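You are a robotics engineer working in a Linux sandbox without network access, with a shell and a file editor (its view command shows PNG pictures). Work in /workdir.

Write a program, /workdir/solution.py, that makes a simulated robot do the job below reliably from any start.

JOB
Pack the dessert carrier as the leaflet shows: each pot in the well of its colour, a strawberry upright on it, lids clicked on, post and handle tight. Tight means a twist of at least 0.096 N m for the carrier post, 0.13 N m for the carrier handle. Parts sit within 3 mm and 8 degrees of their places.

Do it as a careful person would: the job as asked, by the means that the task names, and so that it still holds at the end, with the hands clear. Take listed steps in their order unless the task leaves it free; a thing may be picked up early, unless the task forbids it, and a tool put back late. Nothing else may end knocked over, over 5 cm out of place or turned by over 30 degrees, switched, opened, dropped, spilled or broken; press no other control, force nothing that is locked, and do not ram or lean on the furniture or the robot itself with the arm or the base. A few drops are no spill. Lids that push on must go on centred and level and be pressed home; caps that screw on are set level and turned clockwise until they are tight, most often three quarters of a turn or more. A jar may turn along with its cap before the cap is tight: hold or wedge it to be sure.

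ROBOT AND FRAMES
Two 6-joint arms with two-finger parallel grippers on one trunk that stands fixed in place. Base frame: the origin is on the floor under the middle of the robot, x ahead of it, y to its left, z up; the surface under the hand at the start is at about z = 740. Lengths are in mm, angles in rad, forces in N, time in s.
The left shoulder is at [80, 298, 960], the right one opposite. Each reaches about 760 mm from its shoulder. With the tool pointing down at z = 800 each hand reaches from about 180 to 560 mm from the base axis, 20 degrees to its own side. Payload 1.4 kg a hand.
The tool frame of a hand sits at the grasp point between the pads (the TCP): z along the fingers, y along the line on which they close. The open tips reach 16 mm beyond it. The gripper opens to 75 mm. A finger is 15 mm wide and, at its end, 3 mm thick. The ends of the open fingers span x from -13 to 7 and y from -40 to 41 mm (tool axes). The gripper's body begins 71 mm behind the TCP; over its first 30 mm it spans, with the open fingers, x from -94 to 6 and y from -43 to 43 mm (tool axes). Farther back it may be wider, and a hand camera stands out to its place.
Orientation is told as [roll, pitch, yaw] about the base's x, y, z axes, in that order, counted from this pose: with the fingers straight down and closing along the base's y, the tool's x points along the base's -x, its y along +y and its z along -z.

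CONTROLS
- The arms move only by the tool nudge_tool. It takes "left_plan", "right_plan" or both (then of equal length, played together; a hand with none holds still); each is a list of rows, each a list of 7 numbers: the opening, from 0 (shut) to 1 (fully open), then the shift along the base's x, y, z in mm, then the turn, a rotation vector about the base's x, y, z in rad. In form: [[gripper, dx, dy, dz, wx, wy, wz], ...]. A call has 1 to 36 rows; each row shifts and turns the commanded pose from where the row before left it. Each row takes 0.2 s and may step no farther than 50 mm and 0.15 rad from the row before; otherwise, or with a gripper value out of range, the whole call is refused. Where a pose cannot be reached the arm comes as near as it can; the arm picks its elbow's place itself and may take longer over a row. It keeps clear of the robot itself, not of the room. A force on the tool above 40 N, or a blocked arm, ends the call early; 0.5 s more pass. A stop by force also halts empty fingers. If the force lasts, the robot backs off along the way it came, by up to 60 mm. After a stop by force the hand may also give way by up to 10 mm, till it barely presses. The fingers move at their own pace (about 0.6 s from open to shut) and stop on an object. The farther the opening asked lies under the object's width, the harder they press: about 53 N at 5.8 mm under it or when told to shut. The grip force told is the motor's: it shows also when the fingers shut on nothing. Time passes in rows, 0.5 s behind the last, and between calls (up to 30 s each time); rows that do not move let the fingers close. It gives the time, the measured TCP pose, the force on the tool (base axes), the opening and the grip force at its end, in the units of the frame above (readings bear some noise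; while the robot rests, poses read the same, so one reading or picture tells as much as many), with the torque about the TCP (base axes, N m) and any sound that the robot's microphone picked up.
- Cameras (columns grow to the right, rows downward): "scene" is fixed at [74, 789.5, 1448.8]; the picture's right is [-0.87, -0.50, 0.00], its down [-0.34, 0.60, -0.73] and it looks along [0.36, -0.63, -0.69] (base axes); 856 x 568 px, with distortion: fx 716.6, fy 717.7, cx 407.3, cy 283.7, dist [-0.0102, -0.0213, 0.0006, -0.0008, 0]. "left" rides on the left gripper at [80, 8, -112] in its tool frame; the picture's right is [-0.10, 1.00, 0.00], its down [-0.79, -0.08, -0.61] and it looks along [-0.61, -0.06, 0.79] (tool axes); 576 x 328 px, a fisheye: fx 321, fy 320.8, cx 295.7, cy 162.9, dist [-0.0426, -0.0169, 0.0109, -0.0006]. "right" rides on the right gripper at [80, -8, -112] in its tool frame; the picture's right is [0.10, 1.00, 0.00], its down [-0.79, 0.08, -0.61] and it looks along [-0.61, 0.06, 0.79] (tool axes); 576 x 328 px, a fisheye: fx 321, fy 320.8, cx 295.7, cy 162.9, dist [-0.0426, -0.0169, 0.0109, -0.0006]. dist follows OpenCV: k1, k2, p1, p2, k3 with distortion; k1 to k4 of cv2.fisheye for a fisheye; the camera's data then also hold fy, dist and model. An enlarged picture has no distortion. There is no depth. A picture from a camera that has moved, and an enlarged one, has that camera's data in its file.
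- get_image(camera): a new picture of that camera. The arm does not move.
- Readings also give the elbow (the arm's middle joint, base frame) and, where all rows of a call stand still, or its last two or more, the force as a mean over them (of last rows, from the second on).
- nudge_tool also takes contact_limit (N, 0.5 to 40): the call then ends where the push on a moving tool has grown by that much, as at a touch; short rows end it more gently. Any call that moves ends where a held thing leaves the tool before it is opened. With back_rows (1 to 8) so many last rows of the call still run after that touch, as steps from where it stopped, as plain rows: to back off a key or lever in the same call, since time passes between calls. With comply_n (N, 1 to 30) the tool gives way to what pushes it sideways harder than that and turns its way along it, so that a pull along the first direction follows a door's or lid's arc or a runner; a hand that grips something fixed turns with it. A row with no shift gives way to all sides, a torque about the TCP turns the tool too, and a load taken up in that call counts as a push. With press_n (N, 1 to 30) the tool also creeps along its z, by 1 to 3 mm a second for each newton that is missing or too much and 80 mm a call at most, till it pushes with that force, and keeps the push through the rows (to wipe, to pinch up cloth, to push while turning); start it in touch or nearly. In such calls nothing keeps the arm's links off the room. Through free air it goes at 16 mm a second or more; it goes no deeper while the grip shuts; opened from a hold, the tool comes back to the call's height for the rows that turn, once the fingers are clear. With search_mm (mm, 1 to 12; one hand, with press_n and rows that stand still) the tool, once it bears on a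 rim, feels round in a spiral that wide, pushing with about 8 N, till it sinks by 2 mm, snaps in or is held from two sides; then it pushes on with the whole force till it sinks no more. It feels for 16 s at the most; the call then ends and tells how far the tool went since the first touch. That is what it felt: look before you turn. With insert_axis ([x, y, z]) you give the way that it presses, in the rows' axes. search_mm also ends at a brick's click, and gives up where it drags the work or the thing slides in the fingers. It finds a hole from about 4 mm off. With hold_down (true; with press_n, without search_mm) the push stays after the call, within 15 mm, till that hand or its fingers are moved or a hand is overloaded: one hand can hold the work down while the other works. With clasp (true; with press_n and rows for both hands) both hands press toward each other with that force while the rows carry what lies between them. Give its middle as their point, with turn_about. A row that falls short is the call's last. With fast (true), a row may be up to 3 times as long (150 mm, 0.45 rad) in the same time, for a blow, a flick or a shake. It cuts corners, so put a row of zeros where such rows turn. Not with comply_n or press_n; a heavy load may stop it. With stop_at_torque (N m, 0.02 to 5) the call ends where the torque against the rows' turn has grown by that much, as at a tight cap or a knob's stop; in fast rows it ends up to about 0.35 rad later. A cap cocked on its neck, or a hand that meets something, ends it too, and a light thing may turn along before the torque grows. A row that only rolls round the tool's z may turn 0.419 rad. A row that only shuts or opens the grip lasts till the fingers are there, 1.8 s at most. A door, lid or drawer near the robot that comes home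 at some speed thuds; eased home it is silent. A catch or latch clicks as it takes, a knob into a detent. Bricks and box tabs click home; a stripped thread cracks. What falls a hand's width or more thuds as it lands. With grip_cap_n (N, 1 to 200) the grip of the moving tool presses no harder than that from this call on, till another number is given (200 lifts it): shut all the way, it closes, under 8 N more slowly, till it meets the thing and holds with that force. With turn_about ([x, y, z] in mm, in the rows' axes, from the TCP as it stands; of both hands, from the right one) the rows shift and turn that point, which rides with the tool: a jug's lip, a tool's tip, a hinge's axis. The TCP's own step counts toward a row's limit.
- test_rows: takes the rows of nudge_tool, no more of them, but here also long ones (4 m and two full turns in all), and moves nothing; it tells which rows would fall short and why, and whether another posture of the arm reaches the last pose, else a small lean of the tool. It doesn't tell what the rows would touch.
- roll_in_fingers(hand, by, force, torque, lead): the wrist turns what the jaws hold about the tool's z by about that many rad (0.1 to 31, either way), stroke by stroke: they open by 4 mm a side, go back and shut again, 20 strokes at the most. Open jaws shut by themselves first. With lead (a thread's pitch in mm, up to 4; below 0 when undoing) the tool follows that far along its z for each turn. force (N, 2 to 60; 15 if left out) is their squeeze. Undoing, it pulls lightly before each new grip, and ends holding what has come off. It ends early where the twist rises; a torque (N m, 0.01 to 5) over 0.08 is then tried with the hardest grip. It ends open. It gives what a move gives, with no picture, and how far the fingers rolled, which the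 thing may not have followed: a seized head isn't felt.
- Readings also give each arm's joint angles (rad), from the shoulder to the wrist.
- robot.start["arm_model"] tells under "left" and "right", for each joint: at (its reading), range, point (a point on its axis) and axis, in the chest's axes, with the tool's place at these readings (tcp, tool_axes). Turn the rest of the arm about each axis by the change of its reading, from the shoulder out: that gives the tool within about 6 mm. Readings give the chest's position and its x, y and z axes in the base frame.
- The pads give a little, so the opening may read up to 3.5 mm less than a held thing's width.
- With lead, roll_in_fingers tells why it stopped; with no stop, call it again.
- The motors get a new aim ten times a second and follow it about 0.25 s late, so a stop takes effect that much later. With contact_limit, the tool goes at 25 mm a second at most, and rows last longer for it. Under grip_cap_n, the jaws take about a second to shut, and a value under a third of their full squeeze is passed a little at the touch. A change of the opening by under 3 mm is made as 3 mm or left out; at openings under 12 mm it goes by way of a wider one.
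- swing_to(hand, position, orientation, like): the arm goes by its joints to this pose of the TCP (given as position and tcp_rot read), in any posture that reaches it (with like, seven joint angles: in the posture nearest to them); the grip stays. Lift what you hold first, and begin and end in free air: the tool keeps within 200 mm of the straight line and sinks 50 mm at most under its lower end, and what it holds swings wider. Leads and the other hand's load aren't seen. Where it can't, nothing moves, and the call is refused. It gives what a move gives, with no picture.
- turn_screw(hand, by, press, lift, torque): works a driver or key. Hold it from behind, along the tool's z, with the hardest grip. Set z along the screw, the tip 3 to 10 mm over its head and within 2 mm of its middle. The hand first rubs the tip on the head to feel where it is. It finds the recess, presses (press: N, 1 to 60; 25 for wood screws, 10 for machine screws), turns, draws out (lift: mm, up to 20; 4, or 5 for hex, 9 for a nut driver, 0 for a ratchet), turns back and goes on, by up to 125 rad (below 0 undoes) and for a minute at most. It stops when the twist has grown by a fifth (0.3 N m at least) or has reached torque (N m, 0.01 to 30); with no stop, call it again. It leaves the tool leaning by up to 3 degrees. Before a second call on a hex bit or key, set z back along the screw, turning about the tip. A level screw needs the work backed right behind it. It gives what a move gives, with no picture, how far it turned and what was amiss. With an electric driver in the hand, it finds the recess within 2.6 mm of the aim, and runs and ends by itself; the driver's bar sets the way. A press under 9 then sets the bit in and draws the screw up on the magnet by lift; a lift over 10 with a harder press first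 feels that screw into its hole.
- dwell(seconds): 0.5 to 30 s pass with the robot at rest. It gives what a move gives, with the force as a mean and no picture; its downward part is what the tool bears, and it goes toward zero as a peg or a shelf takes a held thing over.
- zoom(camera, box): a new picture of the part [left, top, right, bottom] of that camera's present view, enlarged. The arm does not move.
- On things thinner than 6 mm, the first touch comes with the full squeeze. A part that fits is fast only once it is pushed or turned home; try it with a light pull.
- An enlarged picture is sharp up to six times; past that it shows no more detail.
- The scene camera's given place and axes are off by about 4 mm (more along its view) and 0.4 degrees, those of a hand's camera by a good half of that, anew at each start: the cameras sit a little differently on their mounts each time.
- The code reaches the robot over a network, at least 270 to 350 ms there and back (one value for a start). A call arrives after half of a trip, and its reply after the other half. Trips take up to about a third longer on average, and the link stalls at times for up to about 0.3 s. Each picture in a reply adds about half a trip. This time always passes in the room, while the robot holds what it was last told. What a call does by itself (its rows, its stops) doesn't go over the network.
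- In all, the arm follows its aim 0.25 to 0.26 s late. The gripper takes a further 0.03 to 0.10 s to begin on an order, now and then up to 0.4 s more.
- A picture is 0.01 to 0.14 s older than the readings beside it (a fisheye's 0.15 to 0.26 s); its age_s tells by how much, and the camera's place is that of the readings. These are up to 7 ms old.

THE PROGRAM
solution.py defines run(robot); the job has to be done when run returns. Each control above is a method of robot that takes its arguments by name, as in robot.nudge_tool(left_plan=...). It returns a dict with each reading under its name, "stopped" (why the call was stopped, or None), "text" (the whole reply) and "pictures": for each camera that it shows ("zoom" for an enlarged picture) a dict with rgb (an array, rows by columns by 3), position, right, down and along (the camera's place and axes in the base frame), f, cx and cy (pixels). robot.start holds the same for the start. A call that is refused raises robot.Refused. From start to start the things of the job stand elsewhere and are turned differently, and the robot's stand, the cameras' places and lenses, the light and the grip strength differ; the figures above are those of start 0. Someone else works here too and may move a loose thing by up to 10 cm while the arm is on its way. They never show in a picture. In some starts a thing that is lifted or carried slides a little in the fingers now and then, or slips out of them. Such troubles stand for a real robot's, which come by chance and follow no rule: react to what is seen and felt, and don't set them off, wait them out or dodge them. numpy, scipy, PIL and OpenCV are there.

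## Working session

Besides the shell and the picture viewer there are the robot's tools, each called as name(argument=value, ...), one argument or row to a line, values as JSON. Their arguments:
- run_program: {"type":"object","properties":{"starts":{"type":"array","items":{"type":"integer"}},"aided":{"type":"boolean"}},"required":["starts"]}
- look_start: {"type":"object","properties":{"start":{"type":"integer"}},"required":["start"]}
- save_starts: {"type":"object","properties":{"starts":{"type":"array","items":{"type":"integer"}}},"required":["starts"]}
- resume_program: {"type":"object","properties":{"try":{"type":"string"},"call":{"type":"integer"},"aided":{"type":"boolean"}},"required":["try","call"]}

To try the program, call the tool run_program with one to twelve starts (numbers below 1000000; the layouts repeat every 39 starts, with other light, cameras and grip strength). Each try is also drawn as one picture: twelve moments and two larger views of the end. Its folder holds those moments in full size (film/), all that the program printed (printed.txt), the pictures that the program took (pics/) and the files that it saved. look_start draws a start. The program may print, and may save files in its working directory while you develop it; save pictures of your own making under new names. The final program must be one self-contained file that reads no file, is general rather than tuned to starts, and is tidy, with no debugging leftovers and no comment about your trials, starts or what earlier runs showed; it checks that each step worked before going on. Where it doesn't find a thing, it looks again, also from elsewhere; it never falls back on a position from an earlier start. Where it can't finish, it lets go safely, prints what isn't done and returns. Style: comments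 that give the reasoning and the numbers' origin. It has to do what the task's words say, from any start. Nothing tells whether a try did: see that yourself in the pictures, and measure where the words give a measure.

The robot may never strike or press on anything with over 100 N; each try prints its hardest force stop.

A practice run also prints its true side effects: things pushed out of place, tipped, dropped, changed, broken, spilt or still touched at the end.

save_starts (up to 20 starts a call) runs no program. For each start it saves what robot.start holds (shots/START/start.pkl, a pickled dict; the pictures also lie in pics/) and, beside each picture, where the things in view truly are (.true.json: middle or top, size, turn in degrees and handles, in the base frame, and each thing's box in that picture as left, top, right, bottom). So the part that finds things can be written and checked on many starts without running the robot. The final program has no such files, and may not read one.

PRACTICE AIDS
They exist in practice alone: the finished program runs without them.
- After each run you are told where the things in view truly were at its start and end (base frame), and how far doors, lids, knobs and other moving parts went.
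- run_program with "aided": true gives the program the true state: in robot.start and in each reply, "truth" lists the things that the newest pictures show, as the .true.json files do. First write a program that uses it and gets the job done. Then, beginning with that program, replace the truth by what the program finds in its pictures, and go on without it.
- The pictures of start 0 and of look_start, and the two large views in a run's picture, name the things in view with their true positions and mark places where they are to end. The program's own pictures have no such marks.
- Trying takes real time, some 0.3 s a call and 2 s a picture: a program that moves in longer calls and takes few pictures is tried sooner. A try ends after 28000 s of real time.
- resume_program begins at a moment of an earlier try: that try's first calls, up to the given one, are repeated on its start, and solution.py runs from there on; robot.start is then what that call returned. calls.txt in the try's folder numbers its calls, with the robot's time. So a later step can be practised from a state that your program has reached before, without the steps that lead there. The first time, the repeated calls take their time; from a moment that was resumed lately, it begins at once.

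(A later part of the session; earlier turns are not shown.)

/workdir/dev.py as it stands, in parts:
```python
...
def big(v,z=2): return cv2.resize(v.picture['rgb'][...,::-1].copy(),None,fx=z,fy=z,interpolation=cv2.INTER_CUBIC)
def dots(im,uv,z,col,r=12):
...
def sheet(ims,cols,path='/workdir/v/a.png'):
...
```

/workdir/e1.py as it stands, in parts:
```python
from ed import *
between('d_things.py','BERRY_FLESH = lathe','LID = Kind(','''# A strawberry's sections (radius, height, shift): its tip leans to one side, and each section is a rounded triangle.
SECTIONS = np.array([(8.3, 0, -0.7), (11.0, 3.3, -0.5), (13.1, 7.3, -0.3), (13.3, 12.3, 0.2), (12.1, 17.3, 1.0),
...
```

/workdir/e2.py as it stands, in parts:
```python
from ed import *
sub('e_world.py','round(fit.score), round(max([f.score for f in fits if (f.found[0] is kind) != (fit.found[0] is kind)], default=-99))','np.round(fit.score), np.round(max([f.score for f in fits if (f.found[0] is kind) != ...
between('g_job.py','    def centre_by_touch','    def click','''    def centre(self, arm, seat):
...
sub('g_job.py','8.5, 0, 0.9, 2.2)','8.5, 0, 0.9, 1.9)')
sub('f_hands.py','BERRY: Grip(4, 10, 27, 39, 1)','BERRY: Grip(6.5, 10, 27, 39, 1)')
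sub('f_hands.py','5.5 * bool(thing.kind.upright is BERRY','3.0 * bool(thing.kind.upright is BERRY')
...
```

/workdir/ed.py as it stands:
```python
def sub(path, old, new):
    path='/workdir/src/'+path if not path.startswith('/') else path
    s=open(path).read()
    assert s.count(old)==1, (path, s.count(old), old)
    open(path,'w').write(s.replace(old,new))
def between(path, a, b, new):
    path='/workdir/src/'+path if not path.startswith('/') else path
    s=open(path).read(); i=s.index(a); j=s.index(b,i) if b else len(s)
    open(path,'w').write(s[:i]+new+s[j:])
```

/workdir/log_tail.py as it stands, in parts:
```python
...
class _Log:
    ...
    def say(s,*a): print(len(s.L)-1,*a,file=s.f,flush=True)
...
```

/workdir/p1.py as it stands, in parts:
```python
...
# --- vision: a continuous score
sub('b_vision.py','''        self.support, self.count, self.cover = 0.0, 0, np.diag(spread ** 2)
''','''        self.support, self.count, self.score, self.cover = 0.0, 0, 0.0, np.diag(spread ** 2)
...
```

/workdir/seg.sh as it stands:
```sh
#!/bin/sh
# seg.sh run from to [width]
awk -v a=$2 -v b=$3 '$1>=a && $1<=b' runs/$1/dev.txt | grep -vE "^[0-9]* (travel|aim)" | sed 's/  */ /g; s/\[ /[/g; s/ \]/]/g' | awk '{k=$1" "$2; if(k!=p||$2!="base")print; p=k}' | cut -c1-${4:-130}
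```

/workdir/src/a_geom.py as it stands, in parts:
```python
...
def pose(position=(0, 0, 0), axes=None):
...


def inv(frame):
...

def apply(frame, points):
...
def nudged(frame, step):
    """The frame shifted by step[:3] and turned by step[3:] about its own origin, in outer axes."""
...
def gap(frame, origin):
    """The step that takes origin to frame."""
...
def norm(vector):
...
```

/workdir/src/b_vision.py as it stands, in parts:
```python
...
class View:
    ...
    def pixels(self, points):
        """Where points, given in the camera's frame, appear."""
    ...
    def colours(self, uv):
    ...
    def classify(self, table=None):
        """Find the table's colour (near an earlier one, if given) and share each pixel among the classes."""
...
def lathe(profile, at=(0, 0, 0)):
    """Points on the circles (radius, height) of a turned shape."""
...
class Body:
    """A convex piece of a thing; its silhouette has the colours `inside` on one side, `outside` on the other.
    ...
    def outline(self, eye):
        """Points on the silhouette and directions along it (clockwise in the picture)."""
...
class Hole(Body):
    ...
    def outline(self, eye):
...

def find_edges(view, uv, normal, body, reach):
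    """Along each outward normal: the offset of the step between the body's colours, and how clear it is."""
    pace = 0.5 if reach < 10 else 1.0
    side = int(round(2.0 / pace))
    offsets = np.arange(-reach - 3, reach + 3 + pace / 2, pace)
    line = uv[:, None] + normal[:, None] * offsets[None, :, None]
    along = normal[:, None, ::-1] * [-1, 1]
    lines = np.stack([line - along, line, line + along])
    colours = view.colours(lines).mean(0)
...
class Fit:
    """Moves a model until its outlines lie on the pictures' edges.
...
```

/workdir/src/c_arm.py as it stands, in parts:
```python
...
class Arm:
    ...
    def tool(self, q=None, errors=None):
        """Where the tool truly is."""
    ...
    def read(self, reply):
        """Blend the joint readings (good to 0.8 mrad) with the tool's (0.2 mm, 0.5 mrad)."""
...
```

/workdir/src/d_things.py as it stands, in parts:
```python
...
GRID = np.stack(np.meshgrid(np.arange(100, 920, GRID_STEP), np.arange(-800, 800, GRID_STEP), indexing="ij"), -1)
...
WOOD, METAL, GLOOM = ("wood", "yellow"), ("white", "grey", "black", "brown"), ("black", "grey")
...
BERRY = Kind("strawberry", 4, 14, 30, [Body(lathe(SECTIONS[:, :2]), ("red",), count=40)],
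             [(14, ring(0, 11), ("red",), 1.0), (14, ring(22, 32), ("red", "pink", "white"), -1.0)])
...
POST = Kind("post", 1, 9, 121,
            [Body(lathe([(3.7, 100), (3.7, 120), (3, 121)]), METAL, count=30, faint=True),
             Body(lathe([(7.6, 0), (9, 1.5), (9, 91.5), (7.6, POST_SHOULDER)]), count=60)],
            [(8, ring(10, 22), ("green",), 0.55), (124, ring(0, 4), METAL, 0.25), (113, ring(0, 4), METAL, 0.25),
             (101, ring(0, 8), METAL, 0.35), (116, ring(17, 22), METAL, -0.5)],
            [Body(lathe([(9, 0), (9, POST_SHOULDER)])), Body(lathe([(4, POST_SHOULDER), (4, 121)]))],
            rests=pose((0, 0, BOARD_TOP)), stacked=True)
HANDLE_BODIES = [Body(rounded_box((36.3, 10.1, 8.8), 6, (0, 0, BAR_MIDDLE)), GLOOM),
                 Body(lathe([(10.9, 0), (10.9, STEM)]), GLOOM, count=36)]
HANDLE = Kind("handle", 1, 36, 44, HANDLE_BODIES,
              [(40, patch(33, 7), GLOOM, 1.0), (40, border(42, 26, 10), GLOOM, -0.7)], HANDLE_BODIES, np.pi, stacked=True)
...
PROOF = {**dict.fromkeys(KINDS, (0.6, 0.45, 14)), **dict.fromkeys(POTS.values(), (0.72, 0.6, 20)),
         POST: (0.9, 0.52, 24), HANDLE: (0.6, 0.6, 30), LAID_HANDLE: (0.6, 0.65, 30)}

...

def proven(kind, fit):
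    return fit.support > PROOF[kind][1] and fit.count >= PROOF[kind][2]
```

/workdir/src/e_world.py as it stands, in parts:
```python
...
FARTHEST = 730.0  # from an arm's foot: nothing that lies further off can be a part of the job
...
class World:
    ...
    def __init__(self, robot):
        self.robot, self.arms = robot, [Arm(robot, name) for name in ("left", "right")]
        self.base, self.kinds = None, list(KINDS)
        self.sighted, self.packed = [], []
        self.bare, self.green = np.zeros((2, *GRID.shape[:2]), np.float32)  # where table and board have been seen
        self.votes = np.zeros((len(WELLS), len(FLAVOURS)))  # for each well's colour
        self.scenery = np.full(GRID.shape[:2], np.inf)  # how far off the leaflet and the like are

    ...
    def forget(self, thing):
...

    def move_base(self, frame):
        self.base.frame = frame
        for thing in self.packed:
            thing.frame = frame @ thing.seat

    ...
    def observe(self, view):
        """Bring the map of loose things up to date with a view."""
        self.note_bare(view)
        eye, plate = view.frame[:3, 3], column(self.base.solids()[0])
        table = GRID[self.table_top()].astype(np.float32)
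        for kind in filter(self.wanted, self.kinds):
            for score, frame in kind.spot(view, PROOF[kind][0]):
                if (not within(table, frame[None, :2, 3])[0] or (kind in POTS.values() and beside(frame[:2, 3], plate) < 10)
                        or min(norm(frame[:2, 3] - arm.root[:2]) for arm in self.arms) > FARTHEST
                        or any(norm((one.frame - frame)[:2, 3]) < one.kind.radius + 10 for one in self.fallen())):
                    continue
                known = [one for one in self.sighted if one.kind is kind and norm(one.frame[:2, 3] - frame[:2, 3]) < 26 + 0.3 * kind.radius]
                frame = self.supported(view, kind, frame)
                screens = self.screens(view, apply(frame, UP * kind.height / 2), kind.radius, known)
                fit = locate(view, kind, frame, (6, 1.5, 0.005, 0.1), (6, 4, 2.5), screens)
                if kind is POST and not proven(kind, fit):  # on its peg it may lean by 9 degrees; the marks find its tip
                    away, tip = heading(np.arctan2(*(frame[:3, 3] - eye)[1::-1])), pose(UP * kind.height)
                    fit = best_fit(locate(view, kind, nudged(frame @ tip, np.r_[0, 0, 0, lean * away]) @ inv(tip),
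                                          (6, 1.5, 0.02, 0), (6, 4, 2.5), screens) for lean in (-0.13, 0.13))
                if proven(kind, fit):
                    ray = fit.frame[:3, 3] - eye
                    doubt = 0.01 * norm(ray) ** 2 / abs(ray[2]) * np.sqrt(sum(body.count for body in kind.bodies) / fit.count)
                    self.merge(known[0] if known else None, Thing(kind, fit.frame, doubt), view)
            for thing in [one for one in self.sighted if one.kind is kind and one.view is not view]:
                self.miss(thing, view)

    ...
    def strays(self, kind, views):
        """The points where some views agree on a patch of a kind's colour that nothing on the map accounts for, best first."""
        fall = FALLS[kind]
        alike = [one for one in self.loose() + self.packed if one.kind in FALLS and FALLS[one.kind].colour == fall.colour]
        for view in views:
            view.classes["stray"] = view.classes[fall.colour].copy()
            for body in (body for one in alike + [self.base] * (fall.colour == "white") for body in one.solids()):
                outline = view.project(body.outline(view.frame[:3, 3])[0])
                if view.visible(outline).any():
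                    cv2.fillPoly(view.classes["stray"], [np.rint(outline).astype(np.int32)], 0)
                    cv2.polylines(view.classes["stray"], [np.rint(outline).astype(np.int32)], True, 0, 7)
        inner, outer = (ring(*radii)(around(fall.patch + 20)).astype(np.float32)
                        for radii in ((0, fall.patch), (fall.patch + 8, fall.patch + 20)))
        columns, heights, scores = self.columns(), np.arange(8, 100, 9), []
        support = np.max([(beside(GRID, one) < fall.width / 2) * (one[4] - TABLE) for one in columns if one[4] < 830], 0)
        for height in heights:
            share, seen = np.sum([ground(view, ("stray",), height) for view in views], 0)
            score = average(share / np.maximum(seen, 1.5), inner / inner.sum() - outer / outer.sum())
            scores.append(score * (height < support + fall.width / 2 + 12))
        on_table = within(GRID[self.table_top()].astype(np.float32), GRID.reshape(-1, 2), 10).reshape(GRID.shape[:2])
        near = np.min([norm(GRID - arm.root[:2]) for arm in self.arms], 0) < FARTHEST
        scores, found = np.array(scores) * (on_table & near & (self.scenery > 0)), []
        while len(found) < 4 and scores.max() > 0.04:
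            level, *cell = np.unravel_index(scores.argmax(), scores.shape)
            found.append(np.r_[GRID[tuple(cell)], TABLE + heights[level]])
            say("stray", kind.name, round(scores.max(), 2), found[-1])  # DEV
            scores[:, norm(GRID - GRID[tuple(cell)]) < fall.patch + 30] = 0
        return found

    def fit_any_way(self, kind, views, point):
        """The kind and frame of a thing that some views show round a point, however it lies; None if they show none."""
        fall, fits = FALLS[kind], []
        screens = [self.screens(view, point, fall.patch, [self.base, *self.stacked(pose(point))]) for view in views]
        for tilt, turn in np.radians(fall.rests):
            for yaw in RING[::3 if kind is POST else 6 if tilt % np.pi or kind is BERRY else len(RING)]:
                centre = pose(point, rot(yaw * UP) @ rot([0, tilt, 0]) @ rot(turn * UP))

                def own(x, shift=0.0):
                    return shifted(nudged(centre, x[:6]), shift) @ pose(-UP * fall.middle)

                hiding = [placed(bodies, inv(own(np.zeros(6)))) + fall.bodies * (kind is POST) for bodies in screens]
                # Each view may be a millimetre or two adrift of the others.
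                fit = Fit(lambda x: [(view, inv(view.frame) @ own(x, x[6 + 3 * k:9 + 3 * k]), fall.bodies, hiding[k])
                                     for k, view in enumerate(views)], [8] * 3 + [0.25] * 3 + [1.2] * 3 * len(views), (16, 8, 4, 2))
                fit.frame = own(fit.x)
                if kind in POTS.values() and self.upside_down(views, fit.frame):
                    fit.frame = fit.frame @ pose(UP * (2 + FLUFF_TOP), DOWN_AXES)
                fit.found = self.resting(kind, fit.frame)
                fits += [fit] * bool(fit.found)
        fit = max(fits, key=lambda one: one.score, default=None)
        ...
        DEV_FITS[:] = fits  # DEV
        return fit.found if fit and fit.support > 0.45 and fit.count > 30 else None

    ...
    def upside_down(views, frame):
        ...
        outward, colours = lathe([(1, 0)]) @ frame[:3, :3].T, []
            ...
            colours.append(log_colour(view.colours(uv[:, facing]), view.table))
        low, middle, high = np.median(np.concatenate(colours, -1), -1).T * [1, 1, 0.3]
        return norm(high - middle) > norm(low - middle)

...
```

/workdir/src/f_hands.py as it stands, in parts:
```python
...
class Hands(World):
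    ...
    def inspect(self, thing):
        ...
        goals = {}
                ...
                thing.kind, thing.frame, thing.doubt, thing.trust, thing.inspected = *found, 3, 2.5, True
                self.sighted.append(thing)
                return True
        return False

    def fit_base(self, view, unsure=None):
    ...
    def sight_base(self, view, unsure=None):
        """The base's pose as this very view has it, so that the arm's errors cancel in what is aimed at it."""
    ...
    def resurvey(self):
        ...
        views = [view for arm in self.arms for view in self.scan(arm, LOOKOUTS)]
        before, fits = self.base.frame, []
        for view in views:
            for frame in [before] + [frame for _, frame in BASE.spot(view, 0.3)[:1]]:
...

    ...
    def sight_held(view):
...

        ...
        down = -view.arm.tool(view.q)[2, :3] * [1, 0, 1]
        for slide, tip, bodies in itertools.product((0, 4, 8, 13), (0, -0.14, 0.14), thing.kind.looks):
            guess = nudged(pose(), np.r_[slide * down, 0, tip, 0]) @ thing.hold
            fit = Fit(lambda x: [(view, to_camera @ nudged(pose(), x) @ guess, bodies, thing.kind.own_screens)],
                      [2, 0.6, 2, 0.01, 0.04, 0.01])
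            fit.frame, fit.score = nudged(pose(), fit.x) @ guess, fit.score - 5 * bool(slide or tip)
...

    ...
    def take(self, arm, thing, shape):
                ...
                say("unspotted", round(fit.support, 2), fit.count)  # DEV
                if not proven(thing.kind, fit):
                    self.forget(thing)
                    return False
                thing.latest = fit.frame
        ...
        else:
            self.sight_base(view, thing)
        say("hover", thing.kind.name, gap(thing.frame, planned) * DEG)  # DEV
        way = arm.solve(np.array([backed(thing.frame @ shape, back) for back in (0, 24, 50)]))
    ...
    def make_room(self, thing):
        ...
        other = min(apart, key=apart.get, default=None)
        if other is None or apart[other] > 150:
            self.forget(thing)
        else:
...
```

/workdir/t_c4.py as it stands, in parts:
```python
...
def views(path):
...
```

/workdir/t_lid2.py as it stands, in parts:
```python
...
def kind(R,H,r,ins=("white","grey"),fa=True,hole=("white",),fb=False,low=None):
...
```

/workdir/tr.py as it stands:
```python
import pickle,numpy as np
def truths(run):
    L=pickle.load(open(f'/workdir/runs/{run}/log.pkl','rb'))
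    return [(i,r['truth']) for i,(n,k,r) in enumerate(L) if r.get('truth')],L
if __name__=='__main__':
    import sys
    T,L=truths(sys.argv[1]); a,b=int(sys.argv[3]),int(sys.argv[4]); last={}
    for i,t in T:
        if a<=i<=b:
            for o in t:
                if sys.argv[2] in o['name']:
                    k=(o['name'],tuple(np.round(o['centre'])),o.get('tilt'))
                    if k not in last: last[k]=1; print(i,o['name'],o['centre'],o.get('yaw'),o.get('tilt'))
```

```bash
cd /workdir && python3 - <<'E'
exec(open('ed.py').read())
sub('d_things.py','POST: (0.9, 0.52, 24)','POST: (0.9, 0.55, 24)')
sub('d_things.py','''def proven(kind, fit):
    return fit.support > PROOF[kind][1] and fit.count >= PROOF[kind][2]''','''def proven(kind, fit, share=1.0):
    return fit.support > share * PROOF[kind][1] and fit.count >= share * PROOF[kind][2]''')
sub('f_hands.py','''                if not proven(thing.kind, fit):
                    self.forget(thing)
                    return False''','''                if not proven(thing.kind, fit, 0.8):  # less proof is needed where it was seen before
                    self.forget(thing)
                    return False''')
sub('f_hands.py','''            self.sight_base(view, thing)
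        say("hover"''','''            self.sight_base(view, None if thing.kind is HANDLE else thing)  # over the disc there is little else to go by
        say("hover"''')
sub('e_world.py','''        self.sighted, self.packed = [], []
''','''        self.sighted, self.packed = [], []
        self.blanks = []  # (kind, place) of sightings that a closer look did not bear out
''')
sub('e_world.py','''    def move_base(self, frame):''','''    def dismiss(self, thing):
        self.forget(thing)
        self.blanks.append((thing.kind.upright, thing.frame[:2, 3]))

    def dismissed(self, kind, places):
        return np.any([norm(places - place) < 25 for one, place in self.blanks if one is kind], 0)

    def move_base(self, frame):''')
sub('e_world.py','''for arm in self.arms) > FARTHEST
''','''for arm in self.arms) > FARTHEST or self.dismissed(kind, frame[:2, 3])
''')
sub('e_world.py','(on_table & near & (self.scenery > 0)), []','(on_table & near & (self.scenery > 0) & ~self.dismissed(kind, GRID)), []')
sub('e_world.py','fit.support > 0.45 and fit.count > 30 else None','fit.support > (0.7 if kind is BERRY else 0.45) and fit.count > 30 else None')
sub('e_world.py','''        low, middle, high = np.median(np.concatenate(colours, -1), -1).T * [1, 1, 0.3]
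        return norm(high - middle) > norm(low - middle)''','''        colours = np.concatenate(colours, -1)
        low, middle, high = np.median(colours, -1).T * [1, 1, 0.3] if colours.size else np.zeros((3, 3))
        return norm(high - middle) > norm(low - middle)''')
sub('f_hands.py','''                self.sighted.append(thing)
                return True
        return False''','''                self.sighted.append(thing)
                return True
        self.dismiss(thing)
        return False''')
sub('f_hands.py','''        if other is None or apart[other] > 150:
            self.forget(thing)''','''        if other is None or apart[other] > 150:
            self.dismiss(thing)''')
sub('f_hands.py','''        before, fits = self.base.frame, []
''','''        before, fits, self.blanks = self.base.frame, [], []
''')
E
grep -n "CKPT\|TROUBLE" runs/030_start1/dev.txt | head -12 | cut -c1-110; ./seg.sh 030_start1 60 175 150 | grep -E "plan|grip|held|dip|lower|turn|pull|TROUBLE|STOP|base" | head -60
```

```text
52:48 CKPT find the parts None
53:48 CKPT account for all of them None
55:48 CKPT bring the base within reach None
70:69 CKPT clear the ground round the base 169.4
89:91 TROUBLE the post has not caught its thread
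105:107 TROUBLE the post has not caught its thread
175:173 CKPT put the post on 410.2
234:278 CKPT tighten the post 655.1
251:299 CKPT put the cool pack over the post None
267:319 CKPT put the yellow pot in its well None
283:339 CKPT put the pink pot in its well None
318:378 CKPT put the purple pot in its well None
60 grip lid 48.8 2.4 -0.2 [0.6 -0.52 0.46 -0.32 -0.31 0.32]
63 held lid 0.66 50 [-0.96 -0.01 0.4 0.01 -0.36 -0.] 0
66 dip [0. 0.] [0.25 -0.72 1.15 -0.35 0. 0.09] [-0.47 0.29 2.33]
69 CKPT clear the ground round the base 169.4
69 plan post [239.55 -271.15 747.96] 1.6 1 0.26 6
78 grip post 16.9 33.9 -0.1 [0.39 0.45 0.44 0.02 -0.31 0.12]
81 held post 0.92 61 [-1.9 -0.02 8.14 0.11 -2.2 -0.03] 6
81 base 0.85 224 [-0.37 -0.65 0.82 -0.02 -0.19 0.02] [0.29 0.3 0.45 0.25 0.27 0.19]
87 dip [0. 0.] [-3.05 -3.84 2.07 -1.31 1.22 0.01] [-1.1 -1.12 2.11]
88 lower [-3.04 -3.59 2.15 -1.26 1.23 0.02] [1.1 1.58 4.26]
90 turn 180 True [2.28 3.4 0.34 -0.82 -1.08 179.81] [-1.36 -1.23 3.04] [-0.02 -0.05 0.03] 16.7 [-0.02, -0.05, 0.03] [-8.19 41.71 0.23 17.06 -3.95 8.54
91 pull 2.2 11.6 [2.16 2.94 -0.46]
91 TROUBLE the post has not caught its thread
94 held post 0.9 60 [-0.02 0.31 -0.26 -0.2 -0.23 0.04] 0
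94 base 0.91 240 [-0.22 -0.25 0.6 -0.09 -0.17 0.02] [0.28 0.28 0.46 0.26 0.28 0.18]
103 dip [0. 0.] [-1.4 -1.74 2.31 -0.65 0.54 0.1] [-0.37 0.18 3.23]
104 lower [-1.35 -1.66 2.23 -0.49 0.42 0.11] [-1.16 -1.16 4.85]
106 turn 180 True [2.64 3.35 0.59 -0.92 -0.78 179.9] [-2.07 -2.12 3.03] [0.01 -0.02 0.05] 16.7 [0.01, -0.02, 0.05] [-8.4 42.5 1.2 15.52 -5.18 9.79]
107 pull 2.5 12.0 [1.25 1.91 -0.65]
107 TROUBLE the post has not caught its thread
110 held post 0.88 59 [0.13 -0.02 -0. -0.03 -0.11 0.01] 0
113 dip [0. 0.] [-0.65 -2.27 -4.84 -1. 0.54 0.08] [-0.47 -0.8 -0.21]
146 base 1.0 6 [1.7 0.15 0.57 0.02 -0.02 -0.42] [2.51 2.02 2.82 0.46 0.46 1.36]
146 plan post [231.35 37.73 740.] 0.4 0 0.26 30
155 grip post 16.9 34.1 -0.4 [-0.07 -0.81 -0.31 -0.17 -0.12 -0.06]
158 held post 0.82 55 [-0.45 -0.66 0.05 0.43 -0.12 -0.11] 0
158 base 0.93 235 [1.45 0.45 0.94 -0.41 -0.27 -0.11] [0.26 0.26 0.4 0.25 0.23 0.16]
166 dip [0. 0.] [-1.51 1.4 3.08 0.83 0.98 0.05] [-1.06 0.88 -0.1]
167 lower [-1.56 1.44 2.77 0.83 0.98 0.07] [-1.29 2.4 4.87]
169 turn 180 True [-1.32 0.05 -1.01 0.37 -1.06 -179.89] [-2.32 0.46 3.23] [0.05 -0.17 0.04] 16.7 [0.05, -0.17, 0.04] [-10.3 32.36 -3.51 5.62 -12.05 -1
170 pull 1.5 2.3 [0.29 -1.43 -3.76]
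173 plan post [360.59 88.63 756.] 0.4 0 0.26 12
175 base 0.93 224 [-0.02 0.07 0.41 -0.22 -0.17 0.22] [0.3 0.32 0.53 0.3 0.28 0.22]
```

```bash
cd /workdir && cat > t_c7.py <<'E'
exec(open('t_c4.py').read().split("if __name__")[0])
ims=[]
for r in ['030_start1','030_start5','030_start34','030_start11']:
    run,st,V=views(f'/tmp/post_{r}.pkl')
    v=[v for v in V if 'held' in v.tag][0]; v.classify(v.tab)
    fr,seen,before=v.more; T=inv(v.arm.mount)
    im=big(v,3)
    for i,P,uv,n,c in seen: dots(im,uv,3,(0,0,255),20)
    for b in POST.bodies:
        dots(im,v.pixels(apply(T@before,b.outline(inv(T@before)[:3,3])[0])),3,(0,255,0),16)
    ims.append(im[100:800,600:1150]); print(r,gap(fr,before))
sheet(ims,4)
E
python3 t_c7.py; python3 tr.py 030_start1 post 60 115
```

```text
030_start1 [-1.9  -0.02  8.14  0.   -0.04 -0.  ]
030_start5 [-0.71 -0.37 -0.25  0.   -0.   -0.  ]
030_start34 [-0.76 -0.31 -0.63  0.   -0.01 -0.  ]
030_start11 [ 0.06 -0.2  -0.24  0.   -0.   -0.  ]
60 carrier post [244.0, -271.0, 808.0] -89.0 0
77 carrier post [244.0, -270.0, 809.0] -89.0 0
79 carrier post [243.0, -271.0, 842.0] -89.0 0
80 carrier post [382.0, 65.0, 841.0] -18.0 1
82 carrier post [365.0, 87.0, 852.0] -18.0 2
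83 carrier post [365.0, 87.0, 843.0] -18.0 2
84 carrier post [366.0, 89.0, 843.0] -18.0 2
85 carrier post [365.0, 89.0, 842.0] -18.0 2
86 carrier post [365.0, 88.0, 842.0] -18.0 2
87 carrier post [362.0, 85.0, 828.0] -18.0 3
89 carrier post [364.0, 92.0, 828.0] 163.0 2
91 carrier post [365.0, 94.0, 837.0] 162.0 3
92 carrier post [335.0, 54.0, 934.0] 162.0 3
93 carrier post [384.0, 66.0, 853.0] -18.0 2
95 carrier post [363.0, 86.0, 851.0] -18.0 2
96 carrier post [363.0, 86.0, 839.0] -17.0 3
97 carrier post [365.0, 88.0, 837.0] -17.0 2
100 carrier post [362.0, 84.0, 837.0] -17.0 3
101 carrier post [363.0, 87.0, 837.0] -17.0 2
103 carrier post [363.0, 86.0, 828.0] -17.0 3
104 carrier post [363.0, 86.0, 828.0] -17.0 2
107 carrier post [365.0, 93.0, 837.0] 163.0 3
108 carrier post [326.0, 42.0, 932.0] 162.0 2
109 carrier post [234.0, 39.0, 829.0] -90.0 2
111 carrier post [235.0, 39.0, 815.0] -89.0 3
112 carrier post [237.0, 42.0, 815.0] -89.0 2
113 carrier post [235.0, 38.0, 803.0] -89.0 4
115 carrier post [232.0, 33.0, 801.0] -89.0 1
```

View /workdir/v/a.png

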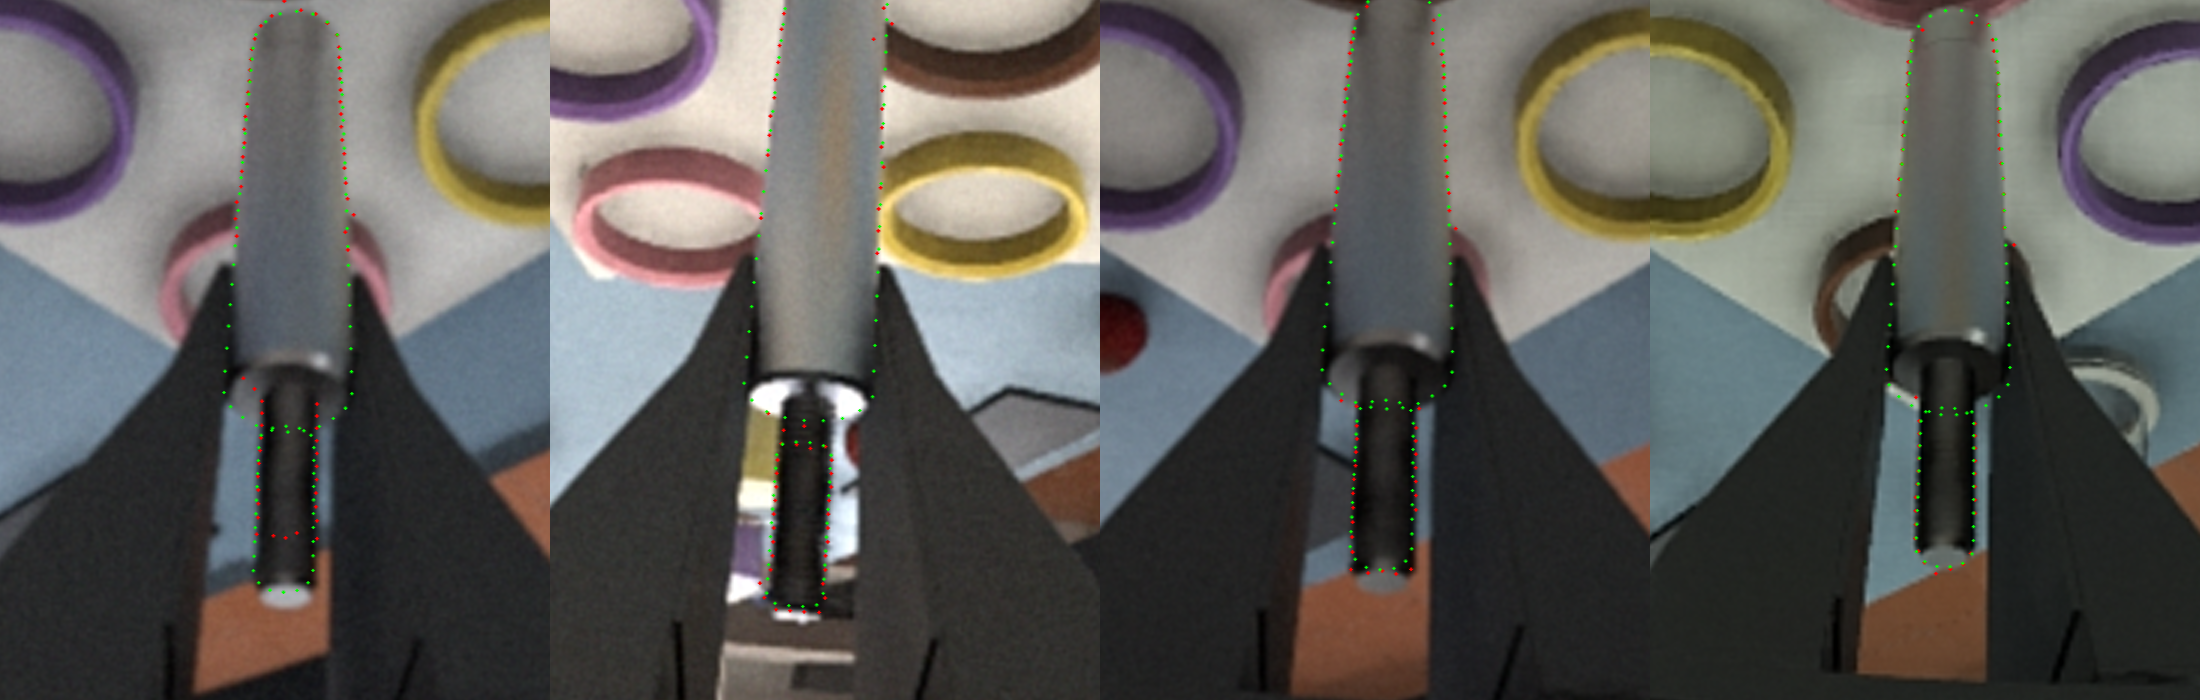

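```bash
cd /workdir && cat > t_c8.py <<'E'
exec(open('t_c4.py').read().split("if __name__")[0])
D=[]
for path in sorted(glob.glob('/tmp/post_*.pkl')):
    run,st,V=views(path)
    H=[v for v in V if 'held' in v.tag]
    if H and len(H[0].more)==3: H[0].classify(H[0].tab); D.append((run,H[0]))
tip,shaft=POST.bodies
sh=Body(lathe([(8.7,92)]),METAL,count=36,faint=True)
end=Body(lathe([(3.5,120.6)]),METAL,count=16,faint=True)
variants={'old':([tip,shaft],[tip,shaft]),'sh':([tip,shaft,sh],[tip]),'sh+end':([tip,shaft,sh,end],[])}
def scores(v,b,scr):
    hold=v.more[2]; T=inv(v.arm.mount); down=-v.arm.tool(v.q)[2,:3]*[1,0,1]; out=[]
    for slide in(-13,-8,-4,0,4,8,13):
        best=[]
        for t in(0,-.14,.14):
            g=nudged(pose(),np.r_[slide*down,0,t,0])@hold
            f=Fit(lambda x:[(v,T@nudged(pose(),x)@g,b,scr)],[2,.6,2,.01,.04,.01]); best.append((f.score,gap(nudged(pose(),f.x)@g,hold)[:3]@down))
        out+=best
    out=np.array(out); near=abs(out[:,1])<2
    return out[near,0].max()-out[~near,0].max(),out[out[:,0].argmax(),1]
for r,v in D: print(r,' | '.join('%5.1f %5.1f'%scores(v,*b) for b in variants.values()),flush=True)
E
timeout 570 python3 t_c8.py
```

```text
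025_start40  -0.7  -4.6 | -11.6  -4.5 | -10.5  -4.5
026_start1  -2.0   4.5 |  -5.0  -3.0 |  -8.2  -3.2
026_start11   2.5  -0.4 |   4.0   0.2 |  -0.8   3.4
026_start13  -2.0  -5.0 |  -2.8  -5.2 |  -2.4  -8.4
026_start14  -0.0  -2.8 |   4.3  -1.1 |   1.6  -1.1
026_start16   0.2  -0.1 |   7.2   0.1 |  -0.4   3.6
026_start18   1.4  -0.2 |   0.4   0.4 |  -3.7  -2.8
026_start21  -1.4  -2.7 |  -0.4  -2.6 |   1.2  -1.4
026_start4   3.1  -1.9 |   9.6  -2.0 |  -9.7  -2.0
026_start6   2.6  -0.2 |   1.2  -0.2 |   1.5  -0.5
026_start7   0.1  -0.6 |   5.7  -0.1 |   4.8  -0.7
030_start1  -2.0  -2.6 |  -6.2  -2.6 | -11.0  -2.8
030_start11  -0.4   3.7 |  -2.3   3.0 |   5.8  -0.3
030_start14   2.9  -0.5 |   3.5  -0.5 |  -3.4  -3.1
030_start16  -0.6   8.1 |   4.3   0.5 |   2.2  -1.2
030_start18   2.3  -0.3 |   5.0  -0.3 |   4.8  -0.5
030_start21  -1.4   7.8 |  -3.5  -2.4 |  -7.9  -2.5
030_start34  -0.6   3.2 |  -5.6  -3.4 |  -9.8  -3.7
030_start4  -1.2  -2.4 |  -6.1  -2.5 |  -6.4  -2.6
030_start5  -1.4   5.1 |   3.9  -0.6 |  -0.0   4.9
030_start7   3.1  -0.4 |   6.4  -0.4 |   3.1  -0.4
```

```bash
cd /workdir && cat > t_c9.py <<'E'
exec(open('t_c8.py').read().split("variants=")[0])
class Rim(Body):
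    def outline(s,eye):
        p,d=Body.outline(s,eye); k=p[:,:2]@eye[:2]>0.5*norm(eye[:2])*norm(p[:,:2]); return p[k],d[k]
tip2=Body(lathe([(3.7,94),(3.7,120),(3,121)]),METAL,count=40,faint=True)
tip3=Body(lathe([(3.7,94),(3.7,120),(3,121)]),count=40)
rim=Rim(lathe([(9,91.3)]),METAL,count=48,faint=True)
variants={'old':([tip,shaft],[tip,shaft]),'long':([tip2,shaft],[tip2,shaft]),'mirror':([tip3,shaft],[tip3,shaft]),'rim':([tip,shaft,rim],[]),'rim+m':([tip3,shaft,rim],[])}
def scores(v,b,scr):
    hold=v.more[2]; T=inv(v.arm.mount); down=-v.arm.tool(v.q)[2,:3]*[1,0,1]; out=[]
    for slide in(-7.4,0,4,8,13):
        for t in(0,-.14,.14):
            g=nudged(pose(),np.r_[slide*down,0,t,0])@hold
            f=Fit(lambda x:[(v,T@nudged(pose(),x)@g,b,scr)],[2,.6,2,.01,.04,.01]); out.append((slide,f.score,gap(nudged(pose(),f.x)@g,hold)[:3]@down))
    o=np.array(out); z=o[o[:,0]==0]; z0=z[:,1].max(); far=o[o[:,2]>3.5]; up=o[(o[:,0]<0)&(o[:,2]<-3.5)]
    return z0-far[:,1].max(),z0-up[:,1].max(initial=-50),z[z[:,1].argmax(),2]
for r,v in D: print(r[:3]+r[9:],' | '.join('%5.1f %5.1f %4.1f'%scores(v,*b) for b in variants.values()),flush=True)
E
timeout 570 python3 t_c9.py
```

```text
02540  16.9   6.3 -1.4 |  15.6   5.3 -1.6 |  20.7   1.4 -1.4 |  17.5  -3.1 -2.2 |  23.7  -4.0 -1.9
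0261  -2.0  13.4  0.3 |  -3.4  12.0  0.1 |  -1.8  12.3  0.1 |   4.4  13.2 -0.0 |   1.6  11.3  0.0
02611   2.5   9.5 -0.4 |   5.4  12.0 -0.4 |   3.0  10.5 -0.4 |  11.6  12.9 -0.5 |  15.1  14.3 -0.4
02613  -0.8  -2.5 -0.2 |   1.7  -1.1 -0.2 |   2.5  -1.2 -0.2 |   3.9  -9.9  0.4 |   3.5 -14.0 -1.5
02614   4.1   8.2 -0.7 |  -0.7   4.3 -0.6 |   2.0   6.4 -0.6 |   5.8  13.3 -0.5 |  13.7  13.7 -0.7
02616   0.2  13.7 -0.1 |  -0.2  14.4 -0.3 |   2.8  14.7 -0.4 |   6.4  16.4  0.7 |  12.3  20.5 -0.4
02618   2.8   7.1 -0.2 |   0.9   7.7 -0.3 |   6.3   8.2 -0.4 |  10.8  10.1 -0.3 |  15.6  12.6 -0.4
02621  -0.1   5.0 -1.3 |   0.8   5.7 -1.3 |   4.1   5.2 -1.3 |   4.4   5.3 -1.3 |  10.5   2.7 -1.3
0264  -0.8  12.4  0.3 |   2.4  13.3 -1.0 |   2.4  13.6  0.8 |   7.4  18.1  0.4 |  17.1  21.9  0.4
0266   7.4   9.9 -0.2 |   5.8   8.4 -0.2 |   5.7  12.8 -0.3 |   8.0  11.9 -0.2 |   7.2   8.9 -0.3
0267   0.1  11.3 -0.6 |  -0.4   9.9 -0.6 |   2.9   8.5  0.9 |  12.7  20.8 -0.6 |   8.9   4.6 -0.1
0301  -1.9   8.6 -0.1 |   1.6  15.0  0.2 |   1.4  15.1  0.3 |   3.1  14.8  0.0 |   5.9  18.2  0.1
03011  -0.4  12.9 -0.0 |   3.0  17.7 -0.2 |   2.2  16.3 -0.2 |  11.0  19.0 -0.4 |  10.4  17.3 -0.2
03014   5.2   8.6 -0.5 |   6.1   6.2 -0.5 |   4.6   5.8 -0.6 |  10.6   9.7 -0.5 |  16.7   8.7 -0.5
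03016  -0.6   9.1  0.1 |   5.6  12.3  0.1 |   2.0  12.3  0.0 |  11.0  13.9 -0.1 |  15.0  17.7 -0.0
03018   5.2   9.3 -0.3 |   6.9   9.1 -0.4 |   7.4   8.4 -0.5 |   7.0  11.9 -0.3 |  10.3  13.2 -0.4
03021  -1.4  12.4 -0.2 |   0.4  13.9 -1.4 |  -0.4  12.7  0.1 |   7.3  18.0 -0.1 |   9.3  18.7 -0.2
03034   0.4   7.6 -0.7 |  -1.8   0.2 -0.6 |  -1.3  -1.0 -0.6 |   9.5   6.4 -0.7 |  11.1  13.2 -0.5
0304  -0.7   8.0  0.1 |  -0.1  11.5 -1.4 |   2.7  12.3  0.5 |   7.2  19.3  0.1 |  10.3  11.5 -0.1
0305  -1.4  11.7 -0.6 |   3.3  15.4 -0.5 |   7.1  11.7 -0.7 |   0.9   8.8 -0.5 |   0.3   6.7 -0.6
0307   3.1   9.6 -0.4 |   4.5  12.9 -0.2 |   5.2  12.5 -0.0 |  13.0  15.2 -1.1 |  14.6   9.9  0.0
```

```bash
cd /workdir && python3 - <<'E'
exec(open('ed.py').read())
sub('b_vision.py','''def find_edges''','''class Rim(Body):
    """The near third of a circular edge round the z axis, which shows inside a thing's silhouette."""

    def outline(self, eye):
        points, steps = super().outline(eye)
        near = points[:, :2] @ eye[:2] > 0.5 * norm(eye[:2]) * norm(points[:, :2])
        return points[near], steps[near]


def find_edges''')
sub('d_things.py','''HANDLE_BODIES = [''','''SHOULDER_RIM = Rim(lathe([(9, 91.3)]), METAL, count=48, faint=True)  # the post's silhouette hardly shows a slide along it
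HANDLE_BODIES = [''')
sub('f_hands.py','''        for slide, tip, bodies in itertools.product((0, 4, 8, 13), (0, -0.14, 0.14), thing.kind.looks):''','''        looks, screens = ([POST.bodies + [SHOULDER_RIM]], []) if thing.kind is POST else (thing.kind.looks, thing.kind.own_screens)
        for slide, tip, bodies in itertools.product((0, 4, 8, 13), (0, -0.14, 0.14), looks):''')
sub('f_hands.py','''guess, bodies, thing.kind.own_screens)],
                      [2, 0.6, 2, 0.01, 0.04, 0.01])''','''guess, bodies, screens)], [2, 0.6, 2, 0.01, 0.04, 0.01])''')
E
./seg.sh 030_start1 339 378 150 | grep -E "plan|near|grip|held|dip|lower|turn|pull|TROUBLE|STOP|base|CHECK" | head -40;  python3 tr.py 030_start1 purple 345 378;  python3 tr.py 030_start1 base 345 378; echo; ./seg.sh 030_start16 283 325 150 | grep -E "plan|near|grip|held|dip|lower|turn|pull|TROUBLE|STOP|base|CHECK" | head -40;python3 tr.py 030_start16 purple 290 320
```

```text
339 base 0.73 222 [-0.1 0.25 0.13 -0.14 -0.04 -0.07] [0.42 0.33 0.45 0.24 0.25 0.21]
339 CHECK pink pot 0.95 57 [0.27 -0.56 -0.14 0.01 0.04 0.]
339 plan purple pot [527.66 105.94 739.9] 1.0 0 0.55 34
343 near 0.67 40 [-0.37 1.39 0.6 -0.01 -0.02 -0.]
347 grip purple pot 52.9 19.8 0.2 [-0.56 0.42 0.32 0.08 0.09 -0.06]
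350 held purple pot 0.73 35 [-1.23 -0.03 -0.24 -0.01 -1.11 0.01] 0
350 base 0.73 116 [0.3 0.4 1.94 -0.08 -0.27 -0.23] [0.5 0.74 0.47 0.34 0.28 0.52]
354 dip [0. 0.] [1.27 -0.32 9.83 -0.11 -0.05 0.07] [-2.02 -0.16 5.53]
356 held purple pot 0.83 40 [0.45 0.04 -0.37 -0.01 0.71 0.01] 0
357 dip [1.73 1.] [0.73 -0.86 9.16 0.29 -0. 0.06] [-2.51 -0.42 5.43]
359 held purple pot 0.69 34 [1.12 0.11 -0.88 0. 2.1 0.] 0
361 dip [0. 2.] [0.4 1.67 8.84 2.59 -0.52 0.05] [-1.74 0.03 5.36]
363 held purple pot 0.92 46 [1.16 0.04 -0.93 -0.02 2.03 0.01] 0
366 dip [-1.73 1.] [-2.14 0.69 8.72 3.89 -0.38 0.03] [-1.63 -0.3 5.27]
368 held purple pot 0.88 44 [0.89 0.04 -0.83 -0. 1.67 0.] 0
370 dip [-1.73 -1.] [-1.67 -2.27 5.94 4.49 -0.54 0.03] [-0.34 -1.19 3.02]
372 held purple pot 0.92 46 [0.24 -0.07 -0.22 0.02 0.31 -0.02] 0
373 dip [-0. -2.] [-2.42 -3.06 0.21 4.56 -0.17 -0.05] [-0.92 -0.09 1.77]
374 lower [-1.76 -3.27 0.11 4.51 -0.34 -0.04] [0.28 0.28 5.09]
378 base 0.71 220 [-0.52 -0.66 2.02 -0.21 -0.27 0.23] [0.35 0.56 0.35 0.24 0.22 0.25]
378 CHECK purple pot 0.95 57 [0.48 -0.17 -0.35 -0.02 -0. 0.]
378 plan brown pot [407.05 255.06 739.91] 0.0 0 0.26 35
345 carrier base [363.0, 88.0, 754.0] -88.0 0

286 base 0.77 232 [-0.1 0.53 0.63 0.04 -0.21 0.02] [0.35 0.32 0.38 0.25 0.24 0.21]
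286 CHECK pink pot 0.93 56 [0.25 0.11 -0.18 0. 0.04 -0.]
286 plan purple pot [336.25 545.07 739.74] 0.1 0 0.26 4
290 near 0.75 45 [-0.79 -1.48 -0. 0.01 -0.03 -0.]
294 grip purple pot 53.1 16.4 -0.1 [-0.54 -0.56 -0.95 0.03 0.16 -0.06]
297 held purple pot 0.81 38 [1.83 0.01 -0.57 -0.02 3.62 0.01] 0
297 base 0.73 149 [-0.14 -0.72 -0.98 -0.37 -0.19 -0.07] [0.39 0.3 0.38 0.22 0.26 0.21]
301 dip [0. 0.] [-1.24 1.37 3.05 0.57 0.61 -0.01] [-1.25 0.6 3.3]
302 lower [-0.4 1.03 3.14 0.5 0.46 -0.01] [-0.68 0.54 4.7]
302 TROUBLE the purple pot does not go all the way down
305 held purple pot 0.87 41 [0.22 -0.08 -0.04 -0.04 0.47 0.01] 0
305 base 0.7 127 [-1.37 -0.11 -0.62 -0.18 -0.09 -0.23] [0.42 0.41 0.42 0.25 0.28 0.24]
309 dip [0. 0.] [-0.38 0.21 7.21 0.17 0.29 0.21] [-0.94 0.53 2.92]
311 held purple pot 0.89 42 [-0.09 -0.1 0.12 -0.02 -0.01 0.01] 0
313 dip [1.73 1.] [-0.12 1.57 2.59 0.58 0.36 0.16] [-1.48 0.57 2.59]
314 lower [1.15 1.02 2.17 0.51 0.2 0.16] [0.98 -0.4 6.5]
318 base 0.71 233 [0.99 0.09 -0.68 -0.12 -0.08 0.23] [0.39 0.38 0.42 0.23 0.23 0.2]
318 CHECK purple pot 0.9 54 [-0.41 -0.35 -0.59 0.05 -0.08 -0.]
318 plan brown pot [533.18 241.68 739.89] 0.2 0 0.4 35
322 near 0.87 52 [-2.05 -0.13 -0.66 -0.01 -0.01 -0.]
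```

```bash
cd /workdir && cat > t_c10.py <<'E'
import re,glob,collections,numpy as np
C=collections.defaultdict(list); H=collections.defaultdict(list)
for f in sorted(glob.glob('runs/0[23][046789]_*/dev.txt')):
    if f[5:8]<'026': continue
    kind=None;n=0;first=None
    for l in open(f):
        w=l.split()
        if len(w)<2: continue
        if w[1]=='put': n=0; first=None; on=True
        if w[1]=='held':
            kind=w[2] if w[3][0].isdigit() else w[3]
            if first is None: first=[float(x) for x in re.findall(r'-?\d+\.\d*',l[l.index('['):l.index(']')])]
        if w[1]=='dip': n+=1
        if w[1] in('CHECK','turn') and n and first: C[kind].append(n); H[kind].append((n,*first)); n=0
for k,v in C.items():
    h=np.array(H[k]); print(k,len(v),sorted(collections.Counter(v).items()),'hold sd',h[:,1:].std(0).round(1),'mean',h[:,1:].mean(0).round(1))
h=np.array(H['pot']); print(h[h[:,0]>1].round(1))
E
python3 t_c10.py
```

```text
post 21 [(1, 20), (2, 1)] hold sd [0.7 0.2 1.8 0.1 0.6 0.1] mean [-0.2 -0.1  0.1  0.1 -0.2 -0.1]
pack 19 [(1, 19)] hold sd [0.2 0.1 0.3 0.1 0.1 0. ] mean [-0.2  0.  -0.1  0.  -0.2 -0. ]
pot 75 [(1, 69), (2, 4), (5, 1), (6, 1)] hold sd [0.3 0.1 0.2 0.  0.3 0. ] mean [-0.5 -0.1 -0.3  0.  -0.3 -0. ]
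strawberry 85 [(1, 66), (2, 16), (3, 3)] hold sd [0.6 0.2 0.4 0.  0.8 0. ] mean [-0.2  0.  -0.1 -0.  -0.1  0. ]
lid 59 [(1, 48), (2, 7), (3, 3), (7, 1)] hold sd [0.6 0.2 1.  0.1 0.5 0. ] mean [-0.7  0.1  0.8 -0.  -0.4  0. ]
disc 14 [(1, 14)] hold sd [0.6 0.1 0.2 0.1 0.1 0. ] mean [ 0.   0.1 -0.1  0.  -0.3 -0. ]
handle 13 [(1, 12), (2, 1)] hold sd [1.1 0.1 0.4 0.  0.4 0.1] mean [-0.5  0.  -0.3 -0.  -0.7 -0. ]
[[ 2.  -0.4 -0.   0.3  0.  -0.8 -0. ]
 [ 5.  -0.1  0.   0.  -0.  -0.3  0. ]
 [ 6.  -1.2 -0.  -0.2 -0.  -1.1  0. ]
 [ 2.  -1.1 -0.1 -0.1  0.  -1.1 -0. ]
 [ 2.   0.2 -0.1 -0.  -0.   0.5  0. ]
 [ 2.  -0.8 -0.   0.1  0.  -0.8 -0. ]]
```

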